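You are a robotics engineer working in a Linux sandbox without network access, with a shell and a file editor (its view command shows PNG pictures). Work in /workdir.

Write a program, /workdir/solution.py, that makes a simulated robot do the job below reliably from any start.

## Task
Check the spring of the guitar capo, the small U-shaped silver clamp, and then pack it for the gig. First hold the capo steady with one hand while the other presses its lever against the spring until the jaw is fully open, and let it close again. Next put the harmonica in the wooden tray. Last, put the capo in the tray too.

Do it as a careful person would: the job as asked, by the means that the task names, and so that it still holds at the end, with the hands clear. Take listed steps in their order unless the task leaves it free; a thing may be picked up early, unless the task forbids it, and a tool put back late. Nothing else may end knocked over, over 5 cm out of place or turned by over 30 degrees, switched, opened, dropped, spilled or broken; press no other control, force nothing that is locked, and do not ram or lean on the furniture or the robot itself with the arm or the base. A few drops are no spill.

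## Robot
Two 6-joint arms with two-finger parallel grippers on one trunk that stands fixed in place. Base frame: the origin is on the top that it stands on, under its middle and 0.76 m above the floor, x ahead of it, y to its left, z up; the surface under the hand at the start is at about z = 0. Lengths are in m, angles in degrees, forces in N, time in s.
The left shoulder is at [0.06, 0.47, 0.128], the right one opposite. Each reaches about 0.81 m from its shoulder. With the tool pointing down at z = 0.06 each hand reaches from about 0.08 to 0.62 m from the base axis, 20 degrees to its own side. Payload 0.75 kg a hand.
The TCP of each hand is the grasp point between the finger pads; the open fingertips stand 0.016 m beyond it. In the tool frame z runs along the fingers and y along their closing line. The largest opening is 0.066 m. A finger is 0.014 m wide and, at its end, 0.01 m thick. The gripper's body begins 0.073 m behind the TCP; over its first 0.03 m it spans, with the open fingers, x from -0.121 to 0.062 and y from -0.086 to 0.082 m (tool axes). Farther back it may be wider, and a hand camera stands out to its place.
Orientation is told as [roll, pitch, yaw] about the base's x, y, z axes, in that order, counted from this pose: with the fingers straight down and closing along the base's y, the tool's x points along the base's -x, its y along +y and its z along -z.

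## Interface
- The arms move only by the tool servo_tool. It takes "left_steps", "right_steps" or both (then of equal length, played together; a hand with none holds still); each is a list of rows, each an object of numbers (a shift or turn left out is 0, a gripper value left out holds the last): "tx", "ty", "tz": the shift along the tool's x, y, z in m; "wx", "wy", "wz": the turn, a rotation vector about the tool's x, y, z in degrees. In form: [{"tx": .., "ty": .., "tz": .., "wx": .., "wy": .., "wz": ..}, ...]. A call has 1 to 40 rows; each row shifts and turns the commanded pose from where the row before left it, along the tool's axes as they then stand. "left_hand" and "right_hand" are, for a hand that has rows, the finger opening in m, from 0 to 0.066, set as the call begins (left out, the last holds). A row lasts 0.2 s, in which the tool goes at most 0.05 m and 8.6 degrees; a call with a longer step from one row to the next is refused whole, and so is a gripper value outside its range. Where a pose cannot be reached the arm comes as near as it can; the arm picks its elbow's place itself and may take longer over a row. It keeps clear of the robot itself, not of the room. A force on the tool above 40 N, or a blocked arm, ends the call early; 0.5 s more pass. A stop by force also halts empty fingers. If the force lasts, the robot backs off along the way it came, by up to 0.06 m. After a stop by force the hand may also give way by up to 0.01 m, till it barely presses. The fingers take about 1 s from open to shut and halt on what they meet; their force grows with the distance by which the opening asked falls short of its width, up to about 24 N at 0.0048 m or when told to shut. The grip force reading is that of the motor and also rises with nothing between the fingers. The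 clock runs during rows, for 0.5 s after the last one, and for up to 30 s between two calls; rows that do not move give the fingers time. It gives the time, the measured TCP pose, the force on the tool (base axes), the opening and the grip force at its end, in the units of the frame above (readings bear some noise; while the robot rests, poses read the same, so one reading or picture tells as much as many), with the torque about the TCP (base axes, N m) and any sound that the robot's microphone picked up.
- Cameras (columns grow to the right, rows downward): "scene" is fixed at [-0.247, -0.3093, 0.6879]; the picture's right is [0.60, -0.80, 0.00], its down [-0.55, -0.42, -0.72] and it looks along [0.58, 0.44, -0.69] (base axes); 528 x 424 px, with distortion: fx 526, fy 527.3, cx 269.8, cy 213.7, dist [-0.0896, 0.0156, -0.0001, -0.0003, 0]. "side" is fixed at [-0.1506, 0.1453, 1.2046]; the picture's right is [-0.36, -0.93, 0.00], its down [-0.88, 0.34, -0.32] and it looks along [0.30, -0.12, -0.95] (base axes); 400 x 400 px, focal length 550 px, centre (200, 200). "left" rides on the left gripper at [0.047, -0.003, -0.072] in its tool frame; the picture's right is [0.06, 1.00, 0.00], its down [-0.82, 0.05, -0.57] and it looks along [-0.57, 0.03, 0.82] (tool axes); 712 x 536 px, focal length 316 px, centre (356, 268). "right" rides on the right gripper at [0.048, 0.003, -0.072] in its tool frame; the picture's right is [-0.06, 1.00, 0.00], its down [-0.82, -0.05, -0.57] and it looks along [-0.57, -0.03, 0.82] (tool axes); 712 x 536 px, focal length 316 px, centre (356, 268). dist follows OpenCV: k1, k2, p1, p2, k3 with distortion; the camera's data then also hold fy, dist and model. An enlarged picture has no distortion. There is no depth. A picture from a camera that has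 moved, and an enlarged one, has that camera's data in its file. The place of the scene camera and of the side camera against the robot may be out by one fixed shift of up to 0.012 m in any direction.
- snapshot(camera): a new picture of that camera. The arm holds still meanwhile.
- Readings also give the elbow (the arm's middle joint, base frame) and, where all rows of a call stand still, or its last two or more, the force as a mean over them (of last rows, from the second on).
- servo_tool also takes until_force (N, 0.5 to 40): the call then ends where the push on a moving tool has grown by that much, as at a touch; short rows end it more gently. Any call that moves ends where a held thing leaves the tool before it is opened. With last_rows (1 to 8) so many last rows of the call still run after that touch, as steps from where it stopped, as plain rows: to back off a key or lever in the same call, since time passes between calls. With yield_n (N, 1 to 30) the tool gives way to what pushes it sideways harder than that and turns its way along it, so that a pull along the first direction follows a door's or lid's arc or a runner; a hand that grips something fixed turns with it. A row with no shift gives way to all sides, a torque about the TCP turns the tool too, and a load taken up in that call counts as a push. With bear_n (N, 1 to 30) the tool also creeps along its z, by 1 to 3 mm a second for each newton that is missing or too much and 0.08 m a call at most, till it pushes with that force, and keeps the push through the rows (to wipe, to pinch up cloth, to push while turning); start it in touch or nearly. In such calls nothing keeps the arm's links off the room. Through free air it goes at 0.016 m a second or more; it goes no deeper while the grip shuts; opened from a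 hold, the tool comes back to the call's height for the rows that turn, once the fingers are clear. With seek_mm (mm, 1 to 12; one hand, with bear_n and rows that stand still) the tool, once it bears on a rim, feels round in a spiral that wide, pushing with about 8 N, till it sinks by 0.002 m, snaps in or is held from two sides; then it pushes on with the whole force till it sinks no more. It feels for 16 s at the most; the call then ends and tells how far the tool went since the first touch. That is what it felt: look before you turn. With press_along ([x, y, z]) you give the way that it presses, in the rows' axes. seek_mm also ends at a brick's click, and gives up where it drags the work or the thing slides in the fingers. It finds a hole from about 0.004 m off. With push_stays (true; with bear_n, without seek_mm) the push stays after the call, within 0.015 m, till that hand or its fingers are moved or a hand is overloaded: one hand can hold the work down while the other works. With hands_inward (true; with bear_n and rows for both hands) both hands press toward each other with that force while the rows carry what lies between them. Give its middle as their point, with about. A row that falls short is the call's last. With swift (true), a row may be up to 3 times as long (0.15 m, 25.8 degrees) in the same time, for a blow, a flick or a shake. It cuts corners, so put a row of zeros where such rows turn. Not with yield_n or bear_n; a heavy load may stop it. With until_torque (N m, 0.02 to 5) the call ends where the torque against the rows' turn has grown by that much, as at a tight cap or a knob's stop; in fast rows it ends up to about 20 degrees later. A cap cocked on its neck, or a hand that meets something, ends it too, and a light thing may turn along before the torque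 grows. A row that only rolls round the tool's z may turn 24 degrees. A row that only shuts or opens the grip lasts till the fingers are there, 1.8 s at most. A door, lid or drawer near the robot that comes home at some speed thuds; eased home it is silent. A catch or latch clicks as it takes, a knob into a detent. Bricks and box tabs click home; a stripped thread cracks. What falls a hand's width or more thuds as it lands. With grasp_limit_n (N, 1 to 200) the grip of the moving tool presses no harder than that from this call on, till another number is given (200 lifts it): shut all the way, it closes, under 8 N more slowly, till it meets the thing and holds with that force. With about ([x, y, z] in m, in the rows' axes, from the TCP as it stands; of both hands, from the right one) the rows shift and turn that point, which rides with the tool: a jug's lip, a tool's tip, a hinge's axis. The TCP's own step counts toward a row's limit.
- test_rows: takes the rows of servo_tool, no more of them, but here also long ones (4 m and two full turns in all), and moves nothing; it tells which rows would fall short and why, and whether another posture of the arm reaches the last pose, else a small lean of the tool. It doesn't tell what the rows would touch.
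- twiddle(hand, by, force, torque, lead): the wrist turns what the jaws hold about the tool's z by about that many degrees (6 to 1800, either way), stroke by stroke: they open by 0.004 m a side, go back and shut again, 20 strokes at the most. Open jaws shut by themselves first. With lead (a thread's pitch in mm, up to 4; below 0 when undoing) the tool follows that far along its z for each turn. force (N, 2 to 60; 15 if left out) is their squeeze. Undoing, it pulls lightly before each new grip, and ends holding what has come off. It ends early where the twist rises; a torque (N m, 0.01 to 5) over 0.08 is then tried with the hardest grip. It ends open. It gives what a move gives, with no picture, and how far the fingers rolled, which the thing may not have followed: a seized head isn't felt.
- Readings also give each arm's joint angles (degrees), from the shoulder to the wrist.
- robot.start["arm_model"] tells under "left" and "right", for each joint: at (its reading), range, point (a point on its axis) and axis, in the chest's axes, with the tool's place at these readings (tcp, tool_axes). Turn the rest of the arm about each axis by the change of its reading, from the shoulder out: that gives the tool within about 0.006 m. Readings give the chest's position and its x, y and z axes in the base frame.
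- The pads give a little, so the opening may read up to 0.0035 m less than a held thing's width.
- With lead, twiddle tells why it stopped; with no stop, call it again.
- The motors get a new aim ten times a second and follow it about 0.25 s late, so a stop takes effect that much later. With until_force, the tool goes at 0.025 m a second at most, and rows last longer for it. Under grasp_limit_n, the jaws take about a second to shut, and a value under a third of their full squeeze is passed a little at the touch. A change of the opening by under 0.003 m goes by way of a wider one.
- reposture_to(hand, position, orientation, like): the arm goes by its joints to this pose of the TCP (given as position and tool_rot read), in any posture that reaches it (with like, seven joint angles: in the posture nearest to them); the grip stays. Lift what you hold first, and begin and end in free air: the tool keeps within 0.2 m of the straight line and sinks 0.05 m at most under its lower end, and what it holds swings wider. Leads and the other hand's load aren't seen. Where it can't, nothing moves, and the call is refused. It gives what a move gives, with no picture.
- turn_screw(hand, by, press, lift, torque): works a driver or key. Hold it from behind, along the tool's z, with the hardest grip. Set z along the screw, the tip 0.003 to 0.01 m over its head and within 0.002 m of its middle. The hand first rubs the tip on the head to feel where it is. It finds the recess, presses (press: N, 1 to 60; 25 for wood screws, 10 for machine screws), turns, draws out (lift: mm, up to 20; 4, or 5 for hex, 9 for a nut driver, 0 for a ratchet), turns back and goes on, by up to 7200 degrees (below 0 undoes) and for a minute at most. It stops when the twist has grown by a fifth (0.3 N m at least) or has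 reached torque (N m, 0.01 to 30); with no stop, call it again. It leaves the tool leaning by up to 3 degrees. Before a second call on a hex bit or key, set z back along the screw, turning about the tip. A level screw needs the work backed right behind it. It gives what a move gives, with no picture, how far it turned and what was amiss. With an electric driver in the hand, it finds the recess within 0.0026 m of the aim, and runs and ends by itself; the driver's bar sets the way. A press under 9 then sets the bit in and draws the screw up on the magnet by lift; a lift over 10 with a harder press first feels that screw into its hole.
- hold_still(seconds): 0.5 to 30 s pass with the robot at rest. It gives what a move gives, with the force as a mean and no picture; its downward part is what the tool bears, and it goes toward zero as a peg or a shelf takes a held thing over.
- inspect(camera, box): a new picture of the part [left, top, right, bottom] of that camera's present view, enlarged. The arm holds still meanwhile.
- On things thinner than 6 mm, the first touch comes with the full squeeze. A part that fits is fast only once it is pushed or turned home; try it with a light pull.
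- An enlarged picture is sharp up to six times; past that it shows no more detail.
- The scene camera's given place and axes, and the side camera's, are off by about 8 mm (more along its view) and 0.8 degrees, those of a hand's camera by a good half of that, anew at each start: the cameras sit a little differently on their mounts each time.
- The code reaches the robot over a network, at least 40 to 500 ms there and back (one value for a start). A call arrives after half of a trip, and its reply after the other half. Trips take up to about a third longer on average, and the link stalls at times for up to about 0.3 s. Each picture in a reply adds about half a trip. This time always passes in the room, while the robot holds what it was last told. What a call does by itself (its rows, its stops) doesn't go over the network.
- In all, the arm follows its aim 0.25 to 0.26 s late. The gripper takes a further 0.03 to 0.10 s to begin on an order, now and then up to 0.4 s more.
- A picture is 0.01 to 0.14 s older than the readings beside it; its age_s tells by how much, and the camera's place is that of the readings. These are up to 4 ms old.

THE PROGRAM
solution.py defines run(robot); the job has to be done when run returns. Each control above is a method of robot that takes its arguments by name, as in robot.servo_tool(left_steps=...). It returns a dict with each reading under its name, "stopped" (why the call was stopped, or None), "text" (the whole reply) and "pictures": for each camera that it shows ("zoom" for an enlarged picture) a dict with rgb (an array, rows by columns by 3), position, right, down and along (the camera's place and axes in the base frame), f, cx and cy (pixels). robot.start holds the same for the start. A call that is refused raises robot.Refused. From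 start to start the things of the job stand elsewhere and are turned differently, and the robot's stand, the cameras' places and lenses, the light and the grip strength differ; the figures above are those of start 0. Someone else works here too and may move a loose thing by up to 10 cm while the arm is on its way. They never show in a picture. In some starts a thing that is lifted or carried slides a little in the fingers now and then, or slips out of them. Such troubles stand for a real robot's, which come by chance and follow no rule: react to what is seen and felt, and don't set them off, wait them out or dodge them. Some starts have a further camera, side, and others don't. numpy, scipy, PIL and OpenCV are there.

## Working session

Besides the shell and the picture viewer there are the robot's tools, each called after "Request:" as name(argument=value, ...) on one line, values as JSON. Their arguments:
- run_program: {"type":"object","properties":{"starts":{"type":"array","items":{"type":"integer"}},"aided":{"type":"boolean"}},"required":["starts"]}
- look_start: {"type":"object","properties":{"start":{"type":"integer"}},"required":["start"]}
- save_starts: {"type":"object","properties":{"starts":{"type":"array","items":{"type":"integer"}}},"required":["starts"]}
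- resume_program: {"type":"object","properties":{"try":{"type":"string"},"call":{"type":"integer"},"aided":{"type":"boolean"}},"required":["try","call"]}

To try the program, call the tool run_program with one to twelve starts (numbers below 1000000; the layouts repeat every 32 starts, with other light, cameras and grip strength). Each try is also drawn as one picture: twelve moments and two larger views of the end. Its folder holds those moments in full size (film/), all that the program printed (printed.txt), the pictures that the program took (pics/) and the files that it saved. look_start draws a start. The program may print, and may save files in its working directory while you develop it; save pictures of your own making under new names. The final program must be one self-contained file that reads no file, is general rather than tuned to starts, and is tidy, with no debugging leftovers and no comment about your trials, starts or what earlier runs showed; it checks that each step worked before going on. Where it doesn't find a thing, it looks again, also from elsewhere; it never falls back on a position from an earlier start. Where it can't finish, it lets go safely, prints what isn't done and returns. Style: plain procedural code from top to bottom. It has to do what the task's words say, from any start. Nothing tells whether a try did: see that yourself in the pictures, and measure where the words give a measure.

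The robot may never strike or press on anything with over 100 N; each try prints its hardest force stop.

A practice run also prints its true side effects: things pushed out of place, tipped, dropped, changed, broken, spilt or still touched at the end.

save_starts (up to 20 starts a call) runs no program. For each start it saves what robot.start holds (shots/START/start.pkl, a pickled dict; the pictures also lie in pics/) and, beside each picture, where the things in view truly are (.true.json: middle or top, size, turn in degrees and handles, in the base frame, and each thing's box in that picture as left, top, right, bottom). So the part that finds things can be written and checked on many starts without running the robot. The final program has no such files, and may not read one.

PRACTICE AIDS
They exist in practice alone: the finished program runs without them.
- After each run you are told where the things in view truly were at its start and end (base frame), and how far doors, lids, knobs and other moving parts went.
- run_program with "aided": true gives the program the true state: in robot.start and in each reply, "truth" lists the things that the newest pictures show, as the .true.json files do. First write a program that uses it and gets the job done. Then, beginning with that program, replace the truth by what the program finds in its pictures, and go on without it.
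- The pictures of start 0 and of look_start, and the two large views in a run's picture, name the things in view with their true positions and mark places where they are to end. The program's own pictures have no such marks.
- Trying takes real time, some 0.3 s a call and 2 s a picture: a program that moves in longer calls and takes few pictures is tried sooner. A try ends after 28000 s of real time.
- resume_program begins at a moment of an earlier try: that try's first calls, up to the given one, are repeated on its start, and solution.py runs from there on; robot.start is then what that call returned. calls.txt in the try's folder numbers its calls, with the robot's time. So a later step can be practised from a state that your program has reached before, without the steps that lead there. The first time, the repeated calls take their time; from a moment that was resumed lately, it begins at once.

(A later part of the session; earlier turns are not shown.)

Request:
run_program(starts=[128,130,131,134,139,145,152,154,159,140])

```text
start 128: the program ran to its end; ended at 265 s after 117 calls; force stops 0; side effects: none; picture: runs/046_start128/film.png
truly, at the start (base frame, m): guitar capo middle [0.336, -0.143, 0.006], turned -36.0 degrees; capo jaw middle [0.328, -0.154, 0.006], turned to -0.0 degrees (shut 0.0, open 25.0); harmonica middle [0.209, 0.177, 0.011], turned 50.0 degrees; wooden tray top [0.17, 0.03, 0.006], turned 0.0 degrees; aa battery middle [0.3, 0.0, 0.007], turned 0.0 degrees; patch lead middle [0.258, -0.225, 0.011]; patch lead plug middle [0.199, -0.181, 0.018], turned -90.0 degrees; wooden tray middle [0.17, 0.03, 0.023], turned 0.0 degrees; drive tone knob middle [0.166, -0.182, 0.043], turned to 135.0 degrees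 (shut 0.0, open 270.0); drive gain knob middle [0.166, -0.148, 0.043], turned to 135.0 degrees (shut 0.0, open 270.0); patch lead plug middle [0.199, -0.269, 0.018], turned -90.0 degrees; echo time knob middle [0.166, -0.268, 0.043], turned to 135.0 degrees (shut 0.0, open 270.0); echo mix knob middle [0.166, -0.302, 0.043], turned to 135.0 degrees (shut 0.0, open 270.0); drive pedal middle [0.13, -0.165, 0.018], turned -90.0 degrees; drive pedal footswitch middle [0.094, -0.165, 0.046], slid to -0.0 (shut 0.0, open 0.002); echo pedal middle [0.13, -0.285, 0.018], turned -90.0 degrees
truly, at the end (base frame, m): guitar capo middle [0.224, 0.024, 0.012], turned 129.0 degrees; capo jaw middle [0.235, 0.033, 0.012], turned to -0.0 degrees (shut 0.0, open 25.0); harmonica middle [0.139, 0.035, 0.017], turned -139.0 degrees; wooden tray top [0.17, 0.03, 0.006], turned 0.0 degrees; patch lead middle [0.258, -0.225, 0.011]; patch lead plug middle [0.199, -0.269, 0.018], turned -90.0 degrees; patch lead plug middle [0.199, -0.181, 0.018], turned -90.0 degrees; power strip switch middle [0.502, 0.365, 0.04], turned to 12.0 degrees (shut -12.0, open 12.0); echo time knob middle [0.166, -0.268, 0.043], turned to 135.0 degrees (shut 0.0, open 270.0); echo mix knob middle [0.166, -0.302, 0.043], turned to 135.0 degrees (shut 0.0, open 270.0); drive tone knob middle [0.166, -0.182, 0.043], turned to 135.0 degrees (shut 0.0, open 270.0); drive gain knob middle [0.166, -0.148, 0.043], turned to 135.0 degrees (shut 0.0, open 270.0); pick tin middle [0.27, 0.52, 0.012], turned 0.0 degrees; guitar pick middle [0.285, 0.521, 0.005], turned -180.0 degrees; echo pedal middle [0.13, -0.285, 0.018], turned -90.0 degrees; drive pedal middle [0.13, -0.165, 0.018], turned -90.0 degrees
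truly, parts that move: capo jaw turns from 0 (shut) to 25 (open) degrees: -0 at the start, -0 to 25 on the way, -0 at the end; drive tone knob turns from 0 (shut) to 270 (open) degrees: 135 at the start, 135 to 135 on the way, 135 at the end; drive gain knob turns from 0 (shut) to 270 (open) degrees: 135 at the start, 135 to 135 on the way, 135 at the end; echo time knob turns from 0 (shut) to 270 (open) degrees: 135 at the start, 135 to 135 on the way, 135 at the end; echo mix knob turns from 0 (shut) to 270 (open) degrees: 135 at the start, 135 to 135 on the way, 135 at the end; drive pedal footswitch slides from 0 (shut) to 2 (open) mm: -0 at the start, -0 to -0 on the way, -0 at the end; power strip switch turns from -12 (shut) to 12 (open) degrees: 12 at the start, 12 to 12 on the way, 12 at the end
All done.

start 130: the program ran to its end; ended at 286 s after 133 calls; force stops 0; side effects: none; picture: runs/046_start130/film.png
truly, at the start (base frame, m): guitar capo middle [0.446, -0.025, 0.006], turned 103.0 degrees; capo jaw middle [0.46, -0.022, 0.006], turned to -0.0 degrees (shut 0.0, open 25.0); harmonica middle [0.159, 0.352, 0.011], turned -70.0 degrees; wooden tray top [0.22, 0.08, 0.006], turned 0.0 degrees; power strip switch middle [0.552, 0.415, 0.04], turned to 12.0 degrees (shut -12.0, open 12.0); drive gain knob middle [0.216, -0.098, 0.043], turned to 135.0 degrees (shut 0.0, open 270.0); drive tone knob middle [0.216, -0.132, 0.043], turned to 135.0 degrees (shut 0.0, open 270.0); patch lead plug middle [0.249, -0.131, 0.018], turned -90.0 degrees; aa battery middle [0.35, 0.05, 0.007], turned 0.0 degrees; wooden tray middle [0.22, 0.08, 0.023], turned 0.0 degrees; drive pedal middle [0.18, -0.115, 0.018], turned -90.0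 degrees; patch lead middle [0.308, -0.175, 0.011]; echo time knob middle [0.216, -0.218, 0.043], turned to 135.0 degrees (shut 0.0, open 270.0); patch lead plug middle [0.249, -0.219, 0.018], turned -90.0 degrees; echo mix knob middle [0.216, -0.252, 0.043], turned to 135.0 degrees (shut 0.0, open 270.0); echo pedal footswitch middle [0.144, -0.235, 0.046], slid to -0.0 (shut 0.0, open 0.002)
truly, at the end (base frame, m): guitar capo middle [0.274, 0.074, 0.012], turned 128.0 degrees; capo jaw middle [0.285, 0.082, 0.012], turned to -0.0 degrees (shut 0.0, open 25.0); harmonica middle [0.19, 0.076, 0.017], turned 43.0 degrees; wooden tray top [0.22, 0.08, 0.006], turned 0.0 degrees; patch lead middle [0.308, -0.175, 0.011]; patch lead plug middle [0.249, -0.219, 0.018], turned -90.0 degrees; echo mix knob middle [0.216, -0.252, 0.043], turned to 135.0 degrees (shut 0.0, open 270.0); echo time knob middle [0.216, -0.218, 0.043], turned to 135.0 degrees (shut 0.0, open 270.0); patch lead plug middle [0.249, -0.131, 0.018], turned -90.0 degrees; drive tone knob middle [0.216, -0.132, 0.043], turned to 135.0 degrees (shut 0.0, open 270.0); drive gain knob middle [0.216, -0.098, 0.043], turned to 135.0 degrees (shut 0.0, open 270.0); echo pedal middle [0.18, -0.235, 0.018], turned -90.0 degrees; echo pedal footswitch middle [0.144, -0.235, 0.046], slid to -0.0 (shut 0.0, open 0.002); drive pedal middle [0.18, -0.115, 0.018], turned -90.0 degrees; drive pedal footswitch middle [0.144, -0.115, 0.046], slid to -0.0 (shut 0.0, open 0.002); wooden tray middle [0.22, 0.08, 0.023], turned 0.0 degrees
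truly, parts that move: capo jaw turns from 0 (shut) to 25 (open) degrees: -0 at the start, -0 to 25 on the way, -0 at the end; power strip switch turns from -12 (shut) to 12 (open) degrees: 12 at the start, 12 to 12 on the way, 12 at the end; drive gain knob turns from 0 (shut) to 270 (open) degrees: 135 at the start, 135 to 135 on the way, 135 at the end; drive tone knob turns from 0 (shut) to 270 (open) degrees: 135 at the start, 135 to 135 on the way, 135 at the end; echo time knob turns from 0 (shut) to 270 (open) degrees: 135 at the start, 135 to 135 on the way, 135 at the end; echo mix knob turns from 0 (shut) to 270 (open) degrees: 135 at the start, 135 to 135 on the way, 135 at the end; echo pedal footswitch slides from 0 (shut) to 2 (open) mm: -0 at the start, -0 to -0 on the way, -0 at the end; drive pedal footswitch slides from 0 (shut) to 2 (open) mm: -0 at the start, -0 to -0 on the way, -0 at the end
All done.

start 131: the program ran to its end; ended at 258 s after 113 calls; force stops 0; side effects: none; picture: runs/046_start131/film.png
truly, at the start (base frame, m): guitar capo middle [0.445, -0.07, 0.006], turned 54.0 degrees; capo jaw middle [0.456, -0.079, 0.006], turned to -0.0 degrees (shut 0.0, open 25.0); harmonica middle [0.165, 0.334, 0.011], turned 173.0 degrees; wooden tray top [0.17, 0.08, 0.006], turned 0.0 degrees; patch lead middle [0.258, -0.175, 0.011]; patch lead plug middle [0.199, -0.131, 0.018], turned -90.0 degrees; drive gain knob middle [0.166, -0.098, 0.043], turned to 135.0 degrees (shut 0.0, open 270.0); drive tone knob middle [0.166, -0.132, 0.043], turned to 135.0 degrees (shut 0.0, open 270.0); aa battery middle [0.3, 0.05, 0.007], turned 0.0 degrees; patch lead plug middle [0.199, -0.219, 0.018], turned -90.0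 degrees; echo time knob middle [0.166, -0.218, 0.043], turned to 135.0 degrees (shut 0.0, open 270.0); drive pedal middle [0.13, -0.115, 0.018], turned -90.0 degrees; echo mix knob middle [0.166, -0.252, 0.043], turned to 135.0 degrees (shut 0.0, open 270.0); drive pedal footswitch middle [0.094, -0.115, 0.046], slid to -0.0 (shut 0.0, open 0.002); wooden tray middle [0.17, 0.08, 0.023], turned 0.0 degrees; echo pedal middle [0.13, -0.235, 0.018], turned -90.0 degrees
truly, at the end (base frame, m): guitar capo middle [0.219, 0.073, 0.012], turned 130.0 degrees; capo jaw middle [0.231, 0.082, 0.012], turned to -0.0 degrees (shut 0.0, open 25.0); harmonica middle [0.136, 0.079, 0.017], turned -139.0 degrees; wooden tray top [0.17, 0.08, 0.006], turned 0.0 degrees; patch lead middle [0.258, -0.175, 0.011]; patch lead plug middle [0.199, -0.219, 0.018], turned -90.0 degrees; echo mix knob middle [0.166, -0.252, 0.043], turned to 135.0 degrees (shut 0.0, open 270.0); echo time knob middle [0.166, -0.218, 0.043], turned to 135.0 degrees (shut 0.0, open 270.0); patch lead plug middle [0.199, -0.131, 0.018], turned -90.0 degrees; drive tone knob middle [0.166, -0.132, 0.043], turned to 135.0 degrees (shut 0.0, open 270.0); drive gain knob middle [0.166, -0.098, 0.043], turned to 135.0 degrees (shut 0.0, open 270.0); echo pedal middle [0.13, -0.235, 0.018], turned -90.0 degrees; pick tin middle [0.27, 0.57, 0.012], turned 0.0 degrees; echo pedal footswitch middle [0.094, -0.235, 0.046], slid to -0.0 (shut 0.0, open 0.002); wooden tray middle [0.17, 0.08, 0.023], turned 0.0 degrees; aa battery middle [0.3, 0.05, 0.007], turned 0.0 degrees
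truly, parts that move: capo jaw turns from 0 (shut) to 25 (open) degrees: -0 at the start, -0 to 25 on the way, -0 at the end; drive gain knob turns from 0 (shut) to 270 (open) degrees: 135 at the start, 135 to 135 on the way, 135 at the end; drive tone knob turns from 0 (shut) to 270 (open) degrees: 135 at the start, 135 to 135 on the way, 135 at the end; echo time knob turns from 0 (shut) to 270 (open) degrees: 135 at the start, 135 to 135 on the way, 135 at the end; echo mix knob turns from 0 (shut) to 270 (open) degrees: 135 at the start, 135 to 135 on the way, 135 at the end; drive pedal footswitch slides from 0 (shut) to 2 (open) mm: -0 at the start, -0 to -0 on the way, -0 at the end; echo pedal footswitch slides from 0 (shut) to 2 (open) mm: -0 at the start, -0 to -0 on the way, -0 at the end; power strip switch turns from -12 (shut) to 12 (open) degrees: 12 at the start, 12 to 12 on the way, 12 at the end
All done.

start 134: the program ran to its end; ended at 292 s after 127 calls; force stops 0; side effects: none; picture: runs/046_start134/film.png
truly, at the start (base frame, m): guitar capo middle [0.384, -0.078, 0.006], turned -34.0 degrees; capo jaw middle [0.376, -0.089, 0.006], turned to -0.0 degrees (shut 0.0, open 25.0); harmonica middle [0.178, 0.319, 0.011], turned -17.0 degrees; wooden tray top [0.22, 0.03, 0.006], turned 0.0 degrees; drive gain knob middle [0.216, -0.148, 0.043], turned to 135.0 degrees (shut 0.0, open 270.0); drive tone knob middle [0.216, -0.182, 0.043], turned to 135.0 degrees (shut 0.0, open 270.0); patch lead plug middle [0.249, -0.181, 0.018], turned -90.0 degrees; aa battery middle [0.35, 0.0, 0.007], turned 0.0 degrees; patch lead middle [0.308, -0.225, 0.011]; drive pedal middle [0.18, -0.165, 0.018], turned -90.0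 degrees; wooden tray middle [0.22, 0.03, 0.023], turned 0.0 degrees; echo time knob middle [0.216, -0.268, 0.043], turned to 135.0 degrees (shut 0.0, open 270.0); patch lead plug middle [0.249, -0.269, 0.018], turned -90.0 degrees; echo mix knob middle [0.216, -0.302, 0.043], turned to 135.0 degrees (shut 0.0, open 270.0); echo pedal middle [0.18, -0.285, 0.018], turned -90.0 degrees; echo pedal footswitch middle [0.144, -0.285, 0.046], slid to -0.0 (shut 0.0, open 0.002)
truly, at the end (base frame, m): guitar capo middle [0.269, 0.02, 0.012], turned 134.0 degrees; capo jaw middle [0.28, 0.03, 0.012], turned to -0.0 degrees (shut 0.0, open 25.0); harmonica middle [0.189, 0.03, 0.017], turned 42.0 degrees; wooden tray top [0.22, 0.03, 0.006], turned 0.0 degrees; patch lead middle [0.308, -0.225, 0.011]; patch lead plug middle [0.249, -0.269, 0.018], turned -90.0 degrees; echo time knob middle [0.216, -0.268, 0.043], turned to 135.0 degrees (shut 0.0, open 270.0); patch lead plug middle [0.249, -0.181, 0.018], turned -90.0 degrees; drive tone knob middle [0.216, -0.182, 0.043], turned to 135.0 degrees (shut 0.0, open 270.0); echo mix knob middle [0.216, -0.302, 0.043], turned to 135.0 degrees (shut 0.0, open 270.0); drive gain knob middle [0.216, -0.148, 0.043], turned to 135.0 degrees (shut 0.0, open 270.0); echo pedal middle [0.18, -0.285, 0.018], turned -90.0 degrees; pick tin middle [0.32, 0.52, 0.012], turned 0.0 degrees; drive pedal middle [0.18, -0.165, 0.018], turned -90.0 degrees; guitar pick middle [0.305, 0.519, 0.005], turned 0.0 degrees; guitar pick middle [0.335, 0.521, 0.005], turned -180.0 degrees
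truly, parts that move: capo jaw turns from 0 (shut) to 25 (open) degrees: -0 at the start, -0 to 25 on the way, -0 at the end; drive gain knob turns from 0 (shut) to 270 (open) degrees: 135 at the start, 135 to 135 on the way, 135 at the end; drive tone knob turns from 0 (shut) to 270 (open) degrees: 135 at the start, 135 to 135 on the way, 135 at the end; echo time knob turns from 0 (shut) to 270 (open) degrees: 135 at the start, 135 to 135 on the way, 135 at the end; echo mix knob turns from 0 (shut) to 270 (open) degrees: 135 at the start, 135 to 135 on the way, 135 at the end; echo pedal footswitch slides from 0 (shut) to 2 (open) mm: -0 at the start, -0 to -0 on the way, -0 at the end; drive pedal footswitch slides from 0 (shut) to 2 (open) mm: -0 at the start, -0 to -0 on the way, -0 at the end; power strip switch turns from -12 (shut) to 12 (open) degrees: 12 at the start, 12 to 12 on the way, 12 at the end
All done.

start 139: the program ran to its end; ended at 360 s after 166 calls; force stops 0; side effects: none; picture: runs/046_start139/film.png
truly, at the start (base frame, m): guitar capo middle [0.284, -0.117, 0.006], turned 111.0 degrees; capo jaw middle [0.298, -0.112, 0.006], turned to -0.0 degrees (shut 0.0, open 25.0); harmonica middle [0.235, 0.306, 0.011], turned 108.0 degrees; wooden tray top [0.17, 0.03, 0.006], turned 0.0 degrees; aa battery middle [0.3, 0.0, 0.007], turned 0.0 degrees; patch lead middle [0.258, -0.225, 0.011]; drive gain knob middle [0.166, -0.148, 0.043], turned to 135.0 degrees (shut 0.0, open 270.0); patch lead plug middle [0.199, -0.181, 0.018], turned -90.0 degrees; drive tone knob middle [0.166, -0.182, 0.043], turned to 135.0 degrees (shut 0.0, open 270.0); power strip switch middle [0.502, 0.365, 0.04], turned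 to 12.0 degrees (shut -12.0, open 12.0); patch lead plug middle [0.199, -0.269, 0.018], turned -90.0 degrees; wooden tray middle [0.17, 0.03, 0.023], turned 0.0 degrees; drive pedal middle [0.13, -0.165, 0.018], turned -90.0 degrees; echo time knob middle [0.166, -0.268, 0.043], turned to 135.0 degrees (shut 0.0, open 270.0); echo mix knob middle [0.166, -0.302, 0.043], turned to 135.0 degrees (shut 0.0, open 270.0); echo pedal middle [0.13, -0.285, 0.018], turned -90.0 degrees
truly, at the end (base frame, m): guitar capo middle [0.222, 0.022, 0.012], turned 129.0 degrees; capo jaw middle [0.233, 0.031, 0.012], turned to -0.0 degrees (shut 0.0, open 25.0); harmonica middle [0.138, 0.031, 0.017], turned -138.0 degrees; wooden tray top [0.169, 0.029, 0.006], turned 0.0 degrees; patch lead middle [0.258, -0.225, 0.011]; patch lead plug middle [0.199, -0.269, 0.018], turned -90.0 degrees; patch lead plug middle [0.199, -0.181, 0.018], turned -90.0 degrees; power strip switch middle [0.502, 0.365, 0.04], turned to 12.0 degrees (shut -12.0, open 12.0); echo time knob middle [0.166, -0.268, 0.043], turned to 135.0 degrees (shut 0.0, open 270.0); echo mix knob middle [0.166, -0.302, 0.043], turned to 135.0 degrees (shut 0.0, open 270.0); drive tone knob middle [0.166, -0.182, 0.043], turned to 135.0 degrees (shut 0.0, open 270.0); drive gain knob middle [0.166, -0.148, 0.043], turned to 135.0 degrees (shut 0.0, open 270.0); pick tin middle [0.27, 0.52, 0.012], turned 0.0 degrees; guitar pick middle [0.285, 0.521, 0.005], turned -180.0 degrees; guitar pick middle [0.255, 0.519, 0.005], turned 0.0 degrees; echo pedal middle [0.13, -0.285, 0.018], turned -90.0 degrees
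truly, parts that move: capo jaw turns from 0 (shut) to 25 (open) degrees: -0 at the start, -0 to 25 on the way, -0 at the end; drive gain knob turns from 0 (shut) to 270 (open) degrees: 135 at the start, 135 to 135 on the way, 135 at the end; drive tone knob turns from 0 (shut) to 270 (open) degrees: 135 at the start, 135 to 135 on the way, 135 at the end; power strip switch turns from -12 (shut) to 12 (open) degrees: 12 at the start, 12 to 12 on the way, 12 at the end; echo time knob turns from 0 (shut) to 270 (open) degrees: 135 at the start, 135 to 135 on the way, 135 at the end; echo mix knob turns from 0 (shut) to 270 (open) degrees: 135 at the start, 135 to 135 on the way, 135 at the end; echo pedal footswitch slides from 0 (shut) to 2 (open) mm: -0 at the start, -0 to -0 on the way, -0 at the end; drive pedal footswitch slides from 0 (shut) to 2 (open) mm: -0 at the start, -0 to -0 on the way, -0 at the end
All done.

start 145: the program ran to its end; ended at 293 s after 125 calls; force stops 0; side effects: none; picture: runs/046_start145/film.png
truly, at the start (base frame, m): guitar capo middle [0.399, 0.004, 0.006], turned -113.0 degrees; capo jaw middle [0.386, 0.01, 0.006], turned to -0.0 degrees (shut 0.0, open 25.0); harmonica middle [0.256, 0.232, 0.011], turned 151.0 degrees; wooden tray top [0.17, 0.03, 0.006], turned 0.0 degrees; aa battery middle [0.3, 0.0, 0.007], turned 0.0 degrees; drive gain knob middle [0.166, -0.148, 0.043], turned to 135.0 degrees (shut 0.0, open 270.0); patch lead plug middle [0.199, -0.181, 0.018], turned -90.0 degrees; patch lead middle [0.258, -0.225, 0.011]; drive tone knob middle [0.166, -0.182, 0.043], turned to 135.0 degrees (shut 0.0, open 270.0); wooden tray middle [0.17, 0.03, 0.023], turned 0.0 degrees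; drive pedal middle [0.13, -0.165, 0.018], turned -90.0 degrees; patch lead plug middle [0.199, -0.269, 0.018], turned -90.0 degrees; echo time knob middle [0.166, -0.268, 0.043], turned to 135.0 degrees (shut 0.0, open 270.0); drive pedal footswitch middle [0.094, -0.165, 0.046], slid to -0.0 (shut 0.0, open 0.002); echo mix knob middle [0.166, -0.302, 0.043], turned to 135.0 degrees (shut 0.0, open 270.0); echo pedal middle [0.13, -0.285, 0.018], turned -90.0 degrees
truly, at the end (base frame, m): guitar capo middle [0.223, 0.022, 0.012], turned 129.0 degrees; capo jaw middle [0.234, 0.031, 0.012], turned to -0.0 degrees (shut 0.0, open 25.0); harmonica middle [0.135, 0.029, 0.017], turned -139.0 degrees; wooden tray top [0.17, 0.029, 0.006], turned 0.0 degrees; patch lead middle [0.258, -0.225, 0.011]; patch lead plug middle [0.199, -0.269, 0.018], turned -90.0 degrees; patch lead plug middle [0.199, -0.181, 0.018], turned -90.0 degrees; echo time knob middle [0.166, -0.268, 0.043], turned to 135.0 degrees (shut 0.0, open 270.0); echo mix knob middle [0.166, -0.302, 0.043], turned to 135.0 degrees (shut 0.0, open 270.0); drive tone knob middle [0.166, -0.182, 0.043], turned to 135.0 degrees (shut 0.0, open 270.0); pick tin middle [0.27, 0.52, 0.012], turned 0.0 degrees; guitar pick middle [0.285, 0.521, 0.005], turned -180.0 degrees; drive gain knob middle [0.166, -0.148, 0.043], turned to 135.0 degrees (shut 0.0, open 270.0); guitar pick middle [0.255, 0.519, 0.005], turned 0.0 degrees; echo pedal middle [0.13, -0.285, 0.018], turned -90.0 degrees; drive pedal middle [0.13, -0.165, 0.018], turned -90.0 degrees
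truly, parts that move: capo jaw turns from 0 (shut) to 25 (open) degrees: -0 at the start, -0 to 25 on the way, -0 at the end; drive gain knob turns from 0 (shut) to 270 (open) degrees: 135 at the start, 135 to 135 on the way, 135 at the end; drive tone knob turns from 0 (shut) to 270 (open) degrees: 135 at the start, 135 to 135 on the way, 135 at the end; echo time knob turns from 0 (shut) to 270 (open) degrees: 135 at the start, 135 to 135 on the way, 135 at the end; drive pedal footswitch slides from 0 (shut) to 2 (open) mm: -0 at the start, -0 to -0 on the way, -0 at the end; echo mix knob turns from 0 (shut) to 270 (open) degrees: 135 at the start, 135 to 135 on the way, 135 at the end; power strip switch turns from -12 (shut) to 12 (open) degrees: 12 at the start, 12 to 12 on the way, 12 at the end
All done.

start 152: the program ran to its end; ended at 264 s after 116 calls; force stops 0; side effects: none; picture: runs/046_start152/film.png
truly, at the start (base frame, m): guitar capo middle [0.385, -0.229, 0.006], turned -138.0 degrees; capo jaw middle [0.376, -0.218, 0.006], turned to -0.0 degrees (shut 0.0, open 25.0); harmonica middle [0.197, 0.268, 0.011], turned -81.0 degrees; wooden tray top [0.22, -0.02, 0.006], turned 0.0 degrees; patch lead middle [0.308, -0.275, 0.011]; aa battery middle [0.35, -0.05, 0.007], turned 0.0 degrees; drive tone knob middle [0.216, -0.232, 0.043], turned to 135.0 degrees (shut 0.0, open 270.0); patch lead plug middle [0.249, -0.231, 0.018], turned -90.0 degrees; drive gain knob middle [0.216, -0.198, 0.043], turned to 135.0 degrees (shut 0.0, open 270.0); wooden tray middle [0.22, -0.02, 0.023], turned 0.0 degrees; echo time knob middle [0.216, -0.318, 0.043], turned to 135.0 degrees (shut 0.0, open 270.0); patch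 lead plug middle [0.249, -0.319, 0.018], turned -90.0 degrees; echo mix knob middle [0.216, -0.352, 0.043], turned to 135.0 degrees (shut 0.0, open 270.0); drive pedal middle [0.18, -0.215, 0.018], turned -90.0 degrees; drive pedal footswitch middle [0.144, -0.215, 0.046], slid to -0.0 (shut 0.0, open 0.002); echo pedal middle [0.18, -0.335, 0.018], turned -90.0 degrees
truly, at the end (base frame, m): guitar capo middle [0.271, -0.027, 0.012], turned 130.0 degrees; capo jaw middle [0.282, -0.018, 0.012], turned to -0.0 degrees (shut 0.0, open 25.0); harmonica middle [0.187, -0.022, 0.017], turned 40.0 degrees; wooden tray top [0.22, -0.02, 0.006], turned 0.0 degrees; patch lead middle [0.308, -0.275, 0.011]; patch lead plug middle [0.249, -0.231, 0.018], turned -90.0 degrees; drive tone knob middle [0.216, -0.232, 0.043], turned to 135.0 degrees (shut 0.0, open 270.0); drive gain knob middle [0.216, -0.198, 0.043], turned to 135.0 degrees (shut 0.0, open 270.0); patch lead plug middle [0.249, -0.319, 0.018], turned -90.0 degrees; echo time knob middle [0.216, -0.318, 0.043], turned to 135.0 degrees (shut 0.0, open 270.0); pick tin middle [0.32, 0.47, 0.012], turned 0.0 degrees; guitar pick middle [0.305, 0.469, 0.005], turned 0.0 degrees; guitar pick middle [0.335, 0.471, 0.005], turned -180.0 degrees; echo mix knob middle [0.216, -0.352, 0.043], turned to 135.0 degrees (shut 0.0, open 270.0); drive pedal middle [0.18, -0.215, 0.018], turned -90.0 degrees; aa battery middle [0.35, -0.05, 0.007], turned 0.0 degrees
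truly, parts that move: capo jaw turns from 0 (shut) to 25 (open) degrees: -0 at the start, -0 to 25 on the way, -0 at the end; drive tone knob turns from 0 (shut) to 270 (open) degrees: 135 at the start, 135 to 135 on the way, 135 at the end; drive gain knob turns from 0 (shut) to 270 (open) degrees: 135 at the start, 135 to 135 on the way, 135 at the end; echo time knob turns from 0 (shut) to 270 (open) degrees: 135 at the start, 135 to 135 on the way, 135 at the end; echo mix knob turns from 0 (shut) to 270 (open) degrees: 135 at the start, 135 to 135 on the way, 135 at the end; drive pedal footswitch slides from 0 (shut) to 2 (open) mm: -0 at the start, -0 to -0 on the way, -0 at the end; echo pedal footswitch slides from 0 (shut) to 2 (open) mm: -0 at the start, -0 to -0 on the way, -0 at the end; power strip switch turns from -12 (shut) to 12 (open) degrees: 12 at the start, 12 to 12 on the way, 12 at the end
All done.

start 154: the program ran to its end; ended at 284 s after 127 calls; force stops 0; side effects: none; picture: runs/046_start154/film.png
truly, at the start (base frame, m): guitar capo middle [0.355, -0.1, 0.006], turned 169.0 degrees; capo jaw middle [0.359, -0.086, 0.006], turned to -0.0 degrees (shut 0.0, open 25.0); harmonica middle [0.299, 0.302, 0.011], turned 82.0 degrees; wooden tray top [0.17, 0.03, 0.006], turned 0.0 degrees; drive gain knob middle [0.166, -0.148, 0.043], turned to 135.0 degrees (shut 0.0, open 270.0); drive tone knob middle [0.166, -0.182, 0.043], turned to 135.0 degrees (shut 0.0, open 270.0); patch lead plug middle [0.199, -0.181, 0.018], turned -90.0 degrees; patch lead middle [0.258, -0.225, 0.011]; aa battery middle [0.3, 0.0, 0.007], turned 0.0 degrees; drive pedal middle [0.13, -0.165, 0.018], turned -90.0 degrees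; drive pedal footswitch middle [0.094, -0.165, 0.046], slid to -0.0 (shut 0.0, open 0.002); echo time knob middle [0.166, -0.268, 0.043], turned to 135.0 degrees (shut 0.0, open 270.0); patch lead plug middle [0.199, -0.269, 0.018], turned -90.0 degrees; wooden tray middle [0.17, 0.03, 0.023], turned 0.0 degrees; echo mix knob middle [0.166, -0.302, 0.043], turned to 135.0 degrees (shut 0.0, open 270.0); power strip switch middle [0.502, 0.365, 0.04], turned to 12.0 degrees (shut -12.0, open 12.0)
truly, at the end (base frame, m): guitar capo middle [0.224, 0.035, 0.012], turned 129.0 degrees; capo jaw middle [0.235, 0.044, 0.012], turned to -0.0 degrees (shut 0.0, open 25.0); harmonica middle [0.136, 0.034, 0.017], turned -139.0 degrees; wooden tray top [0.17, 0.03, 0.006], turned 0.0 degrees; patch lead middle [0.258, -0.225, 0.011]; patch lead plug middle [0.199, -0.269, 0.018], turned -90.0 degrees; power strip switch middle [0.502, 0.365, 0.04], turned to 12.0 degrees (shut -12.0, open 12.0); patch lead plug middle [0.199, -0.181, 0.018], turned -90.0 degrees; echo time knob middle [0.166, -0.268, 0.043], turned to 135.0 degrees (shut 0.0, open 270.0); echo mix knob middle [0.166, -0.302, 0.043], turned to 135.0 degrees (shut 0.0, open 270.0); drive tone knob middle [0.166, -0.182, 0.043], turned to 135.0 degrees (shut 0.0, open 270.0); drive gain knob middle [0.166, -0.148, 0.043], turned to 135.0 degrees (shut 0.0, open 270.0); pick tin middle [0.27, 0.52, 0.012], turned 0.0 degrees; guitar pick middle [0.285, 0.521, 0.005], turned -180.0 degrees; guitar pick middle [0.255, 0.519, 0.005], turned 0.0 degrees; echo pedal middle [0.13, -0.285, 0.018], turned -90.0 degrees
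truly, parts that move: capo jaw turns from 0 (shut) to 25 (open) degrees: -0 at the start, -0 to 25 on the way, -0 at the end; drive gain knob turns from 0 (shut) to 270 (open) degrees: 135 at the start, 135 to 135 on the way, 135 at the end; drive tone knob turns from 0 (shut) to 270 (open) degrees: 135 at the start, 135 to 135 on the way, 135 at the end; drive pedal footswitch slides from 0 (shut) to 2 (open) mm: -0 at the start, -0 to -0 on the way, -0 at the end; echo time knob turns from 0 (shut) to 270 (open) degrees: 135 at the start, 135 to 135 on the way, 135 at the end; echo mix knob turns from 0 (shut) to 270 (open) degrees: 135 at the start, 135 to 135 on the way, 135 at the end; power strip switch turns from -12 (shut) to 12 (open) degrees: 12 at the start, 12 to 12 on the way, 12 at the end
All done.

start 159: the program ran to its end; ended at 488 s after 230 calls; force stops 0; side effects: none; picture: runs/046_start159/film.png
truly, at the start (base frame, m): guitar capo middle [0.362, -0.129, 0.006], turned 92.0 degrees; capo jaw middle [0.377, -0.128, 0.006], turned to -0.0 degrees (shut 0.0, open 25.0); harmonica middle [0.238, 0.194, 0.011], turned 135.0 degrees; wooden tray top [0.17, 0.03, 0.006], turned 0.0 degrees; patch lead middle [0.258, -0.225, 0.011]; patch lead plug middle [0.199, -0.181, 0.018], turned -90.0 degrees; drive gain knob middle [0.166, -0.148, 0.043], turned to 135.0 degrees (shut 0.0, open 270.0); drive tone knob middle [0.166, -0.182, 0.043], turned to 135.0 degrees (shut 0.0, open 270.0); patch lead plug middle [0.199, -0.269, 0.018], turned -90.0 degrees; aa battery middle [0.3, 0.0, 0.007], turned 0.0 degrees; echo time knob middle [0.166, -0.268, 0.043], turned to 135.0 degrees (shut 0.0, open 270.0); echo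 mix knob middle [0.166, -0.302, 0.043], turned to 135.0 degrees (shut 0.0, open 270.0); wooden tray middle [0.17, 0.03, 0.023], turned 0.0 degrees; drive pedal middle [0.13, -0.165, 0.018], turned -90.0 degrees; drive pedal footswitch middle [0.094, -0.165, 0.046], slid to -0.0 (shut 0.0, open 0.002); echo pedal middle [0.13, -0.285, 0.018], turned -90.0 degrees
truly, at the end (base frame, m): guitar capo middle [0.219, 0.022, 0.012], turned 134.0 degrees; capo jaw middle [0.23, 0.032, 0.012], turned to -0.0 degrees (shut 0.0, open 25.0); harmonica middle [0.137, 0.032, 0.017], turned -138.0 degrees; wooden tray top [0.17, 0.03, 0.006], turned 0.0 degrees; patch lead middle [0.258, -0.225, 0.011]; patch lead plug middle [0.199, -0.269, 0.018], turned -90.0 degrees; power strip switch middle [0.502, 0.365, 0.04], turned to 12.0 degrees (shut -12.0, open 12.0); patch lead plug middle [0.199, -0.181, 0.018], turned -90.0 degrees; echo time knob middle [0.166, -0.268, 0.043], turned to 135.0 degrees (shut 0.0, open 270.0); echo mix knob middle [0.166, -0.302, 0.043], turned to 135.0 degrees (shut 0.0, open 270.0); drive tone knob middle [0.166, -0.182, 0.043], turned to 135.0 degrees (shut 0.0, open 270.0); pick tin middle [0.27, 0.52, 0.012], turned 0.0 degrees; guitar pick middle [0.285, 0.521, 0.005], turned -180.0 degrees; drive gain knob middle [0.166, -0.148, 0.043], turned to 135.0 degrees (shut 0.0, open 270.0); echo pedal middle [0.13, -0.285, 0.018], turned -90.0 degrees; drive pedal middle [0.13, -0.165, 0.018], turned -90.0 degrees
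truly, parts that move: capo jaw turns from 0 (shut) to 25 (open) degrees: -0 at the start, -0 to 25 on the way, -0 at the end; drive gain knob turns from 0 (shut) to 270 (open) degrees: 135 at the start, 135 to 135 on the way, 135 at the end; drive tone knob turns from 0 (shut) to 270 (open) degrees: 135 at the start, 135 to 135 on the way, 135 at the end; echo time knob turns from 0 (shut) to 270 (open) degrees: 135 at the start, 135 to 135 on the way, 135 at the end; echo mix knob turns from 0 (shut) to 270 (open) degrees: 135 at the start, 135 to 135 on the way, 135 at the end; drive pedal footswitch slides from 0 (shut) to 2 (open) mm: -0 at the start, -0 to -0 on the way, -0 at the end; power strip switch turns from -12 (shut) to 12 (open) degrees: 12 at the start, 12 to 12 on the way, 12 at the end
All done.

start 140: the program ran to its end; ended at 398 s after 174 calls; force stops 0; side effects: none; picture: runs/046_start140/film.png
truly, at the start (base frame, m): guitar capo middle [0.418, -0.18, 0.006], turned -119.0 degrees; capo jaw middle [0.405, -0.173, 0.006], turned to -0.0 degrees (shut 0.0, open 25.0); harmonica middle [0.096, 0.249, 0.011], turned -54.0 degrees; wooden tray top [0.17, 0.03, 0.006], turned 0.0 degrees; aa battery middle [0.3, 0.0, 0.007], turned 0.0 degrees; patch lead middle [0.258, -0.225, 0.011]; drive tone knob middle [0.166, -0.182, 0.043], turned to 135.0 degrees (shut 0.0, open 270.0); drive gain knob middle [0.166, -0.148, 0.043], turned to 135.0 degrees (shut 0.0, open 270.0); patch lead plug middle [0.199, -0.181, 0.018], turned -90.0 degrees; echo time knob middle [0.166, -0.268, 0.043], turned to 135.0 degrees (shut 0.0, open 270.0); patch lead plug middle [0.199, -0.269, 0.018], turned -90.0 degrees; wooden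 tray middle [0.17, 0.03, 0.023], turned 0.0 degrees; echo mix knob middle [0.166, -0.302, 0.043], turned to 135.0 degrees (shut 0.0, open 270.0); drive pedal middle [0.13, -0.165, 0.018], turned -90.0 degrees; drive pedal footswitch middle [0.094, -0.165, 0.046], slid to -0.0 (shut 0.0, open 0.002); echo pedal middle [0.13, -0.285, 0.018], turned -90.0 degrees
truly, at the end (base frame, m): guitar capo middle [0.219, 0.023, 0.012], turned 130.0 degrees; capo jaw middle [0.23, 0.032, 0.012], turned to -0.0 degrees (shut 0.0, open 25.0); harmonica middle [0.139, 0.031, 0.017], turned 41.0 degrees; wooden tray top [0.17, 0.03, 0.006], turned 0.0 degrees; patch lead middle [0.258, -0.225, 0.011]; patch lead plug middle [0.199, -0.269, 0.018], turned -90.0 degrees; power strip switch middle [0.502, 0.365, 0.04], turned to 12.0 degrees (shut -12.0, open 12.0); patch lead plug middle [0.199, -0.181, 0.018], turned -90.0 degrees; echo time knob middle [0.166, -0.268, 0.043], turned to 135.0 degrees (shut 0.0, open 270.0); drive tone knob middle [0.166, -0.182, 0.043], turned to 135.0 degrees (shut 0.0, open 270.0); echo mix knob middle [0.166, -0.302, 0.043], turned to 135.0 degrees (shut 0.0, open 270.0); drive gain knob middle [0.166, -0.148, 0.043], turned to 135.0 degrees (shut 0.0, open 270.0); pick tin middle [0.27, 0.52, 0.012], turned 0.0 degrees; guitar pick middle [0.285, 0.521, 0.005], turned -180.0 degrees; guitar pick middle [0.255, 0.519, 0.005], turned 0.0 degrees; echo pedal middle [0.13, -0.285, 0.018], turned -90.0 degrees
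truly, parts that move: capo jaw turns from 0 (shut) to 25 (open) degrees: -0 at the start, -0 to 25 on the way, -0 at the end; drive tone knob turns from 0 (shut) to 270 (open) degrees: 135 at the start, 135 to 135 on the way, 135 at the end; drive gain knob turns from 0 (shut) to 270 (open) degrees: 135 at the start, 135 to 135 on the way, 135 at the end; echo time knob turns from 0 (shut) to 270 (open) degrees: 135 at the start, 135 to 135 on the way, 135 at the end; echo mix knob turns from 0 (shut) to 270 (open) degrees: 135 at the start, 135 to 135 on the way, 135 at the end; drive pedal footswitch slides from 0 (shut) to 2 (open) mm: -0 at the start, -0 to -0 on the way, -0 at the end; echo pedal footswitch slides from 0 (shut) to 2 (open) mm: -0 at the start, -0 to -0 on the way, -0 at the end; power strip switch turns from -12 (shut) to 12 (open) degrees: 12 at the start, 12 to 12 on the way, 12 at the end
All done.
```

```bash
cd /workdir && cp -r dev dev_046 && python rep.py 046; cat slips.py
```

```text
runs/046_start128 | t 264.9 search 4 downF 0 enter 1 enterF 0 trayF 0 setdown 2 seenF 0 jaw ['24.0', '1.31']
   m t:.89 .91 .91 c:.82 .83 .84 h:.72 .75 .75 | in tray (-30.4 4.7 39.0) (53.0 -5.7 128.6)
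   press first 4.5 max 21.7/29.9 last 3.9/8.0  held x/z/tilt 12/19/-1 12/19/-1 13/18/-2 12/18/-2 -4/24/1 -9/28/-3 -8/28/-2 12/19/-3 13/19/-4 12/19/-5
runs/046_start130 | t 285.6 search 4 downF 0 enter 1 enterF 0 trayF 0 setdown 2 seenF 0 jaw ['23.4', '0.29']
   m t:.90 .92 .93 c:.55 .65 .77 h:.74 .75 .81 | in tray (-31.9 -2.8 41.8) (53.2 -6.4 127.8)
   press first 3.1 max 18.5/29.9 last 3.6/8.2  held x/z/tilt 11/19/0 11/19/1 13/23/-5 13/24/-7 0/24/-12 -3/29/-28 -4/29/-30 -6/29/-32 17/24/-17 16/26/-16 17/26/-15
runs/046_start131 | t 258.2 search 4 downF 0 enter 1 enterF 0 trayF 0 setdown 2 seenF 0 jaw ['22.5', '22.5', '-0.0']
   m t:.90 .91 .91 c:.76 .81 .82 h:.75 .79 .82 | in tray (-32.2 0.7 40.9) (48.7 -7.1 129.9)
   press first 3.0 max 19.3/33.2 last 2.2/8.0  held x/z/tilt 11/18/-2 11/17/-4 11/18/-2 11/17/-1 -4/24/-2 -4/24/-2 -4/24/-2 11/18/-3 11/18/-4 11/18/-4
runs/046_start134 | t 291.9 search 5 downF 0 enter 1 enterF 0 trayF 0 setdown 2 seenF 0 jaw ['25.2', '1.14']
   m t:.90 .91 .91 c:.53 .77 .78 h:.67 .71 .75 | in tray (-32.4 2.2 40.6) (47.9 -8.9 135.9)
   press first 4.5 max 18.8/26.6 last 7.5/8.0  held x/z/tilt 14/21/-8 15/21/-10 16/22/-10 16/22/-10 -2/24/-0 -7/27/-4 -4/27/-3 -4/28/-2 14/26/-15 15/27/-18 16/26/-20
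    174.3 STOPPED stopped in row 1 (left hand): the held thing left the tool; the commanded pose is now the measur
runs/046_start139 | t 359.4 search 4 downF 0 enter 2 enterF 1 trayF 0 setdown 2 seenF 0 jaw ['1.81', '24.7', '0.79']
   m t:.89 .90 .91 c:.79 .83 .83 h:.79 .80 .86 | in tray (-31.9 1.9 40.4) (51.6 -6.6 128.1)
   press first 2.4 max 17.6/29.9 last 2.0/8.0  held x/z/tilt 14/18/-3 14/17/-4 15/18/-4 15/17/-4 15/17/-1 15/17/-1 15/17/-1 -3/25/-1 -3/25/-1 -3/25/-1 14/17/-1 14/16/-2 14/17/-4
runs/046_start140 | t 397.5 search 7 downF 1 enter 1 enterF 0 trayF 0 setdown 3 seenF 0 jaw ['24.0', '0.61']
   m t:.89 .90 .90 c:.60 .73 .76 h:.17 .25 .35 | in tray (-31.8 3.0 40.5) (48.0 -6.5 129.5)
   press first 3.2 max 19.4/29.9 last 6.8/8.0  held x/z/tilt 17/26/-18 18/27/-19 11/18/-3 11/18/-4 11/18/-4 10/22/0 10/21/-0 10/23/1 10/23/2 -5/26/-1 -9/27/-6 -8/27/-4 10/25/-0 10/26/-0 10/26/-1
    97.9 STOPPED stopped in row 7 (right hand): the held thing left the tool; the commanded pose is now the measur
runs/046_start145 | t 292.8 search 5 downF 1 enter 1 enterF 0 trayF 0 setdown 2 seenF 0 jaw ['25.7', '0.66']
   m t:.88 .88 .90 c:.78 .79 .80 h:.18 .42 .72 | in tray (-31.5 1.4 41.0) (51.9 -6.0 129.0)
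   press first 4.6 max 21.5/29.9 last 4.9/8.0  held x/z/tilt 12/17/-1 12/17/-1 13/19/0 13/18/-0 -4/24/1 -4/24/2 -3/24/2 -4/24/2 12/18/-1 12/18/-2 12/18/-2
runs/046_start152 | t 264.3 search 5 downF 1 enter 1 enterF 0 trayF 0 setdown 2 seenF 0 jaw ['23.8', '-0.0']
   m t:.87 .88 .89 c:.06 .35 .44 h:.70 .71 .80 | in tray (-37.5 -3.8 40.4) (49.8 -4.9 128.9)
   press first 3.8 max 17.9/26.6 last 7.7/8.0  held x/z/tilt 12/17/-1 12/17/-1 13/18/-2 12/18/-1 -3/25/0 -3/26/-1 -3/26/-1 12/18/-2 13/18/-3
runs/046_start154 | t 284.2 search 5 downF 0 enter 1 enterF 0 trayF 0 setdown 2 seenF 0 jaw ['23.8', '1.43']
   m t:.88 .88 .89 c:.69 .85 .85 h:.29 .71 .73 | in tray (-32.9 3.0 39.8) (53.4 4.9 128.6)
   press first 4.2 max 21.7/29.9 last 4.6/8.0  held x/z/tilt 11/18/-1 11/17/-1 11/17/-0 11/17/0 -4/25/0 -4/25/-1 -5/26/-0 -6/26/-1 12/18/-3 11/20/-3 11/21/-3
    169.3 STOPPED stopped in row 7 (left hand): the held thing left the tool; the commanded pose is now the measur
runs/046_start159 | t 487.4 search 4 downF 0 enter 3 enterF 2 trayF 0 setdown 2 seenF 0 jaw ['0.61', '1.02', '24.9', '1.94']
   m t:.89 .91 .91 c:.80 .84 .87 h:.57 .69 .70 | in tray (-35.9 -1.2 41.0) (48.4 -6.5 133.5)
   press first 2.6 max 19.2/29.9 last 2.4/8.0  held x/z/tilt 12/18/-5 12/18/-6 12/18/-5 12/18/-5 12/18/-3 12/18/-3 12/18/-3 11/18/-1 12/18/-2 11/18/-2 -3/25/2 -3/26/1 -3/25/1 -4/26/1 12/18/-1 12/19/-2 11/18/-3
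import glob,re
for f in sorted(glob.glob('runs/0*_start*/log.txt')):
    grip={};n={}
    for line in open(f):
        m=re.match(r'\s*([\d.]+)\s+fingers (\w+) ([\d.]+) ([\d.]+) ([\d.]+)',line)
        if m:
            h=m[2]
            if float(m[3])==0 and float(m[4])>0.005: grip[h]=float(m[1]);n[h]=0
            else: grip.pop(h,None)
        m=re.match(r'\s*([\d.]+)\s+move (\w+) (\[.*?\]) err (\[.*?\]).*open ([\d.]+)',line)
        if m and m[2] in grip:
            h=m[2];n[h]+=1
            if float(m[5])<0.003:
                print(f[5:-8],h,'dt %.1f'%(float(m[1])-grip[h]),'move#',n[h],m[3],m[4]);grip.pop(h)
```

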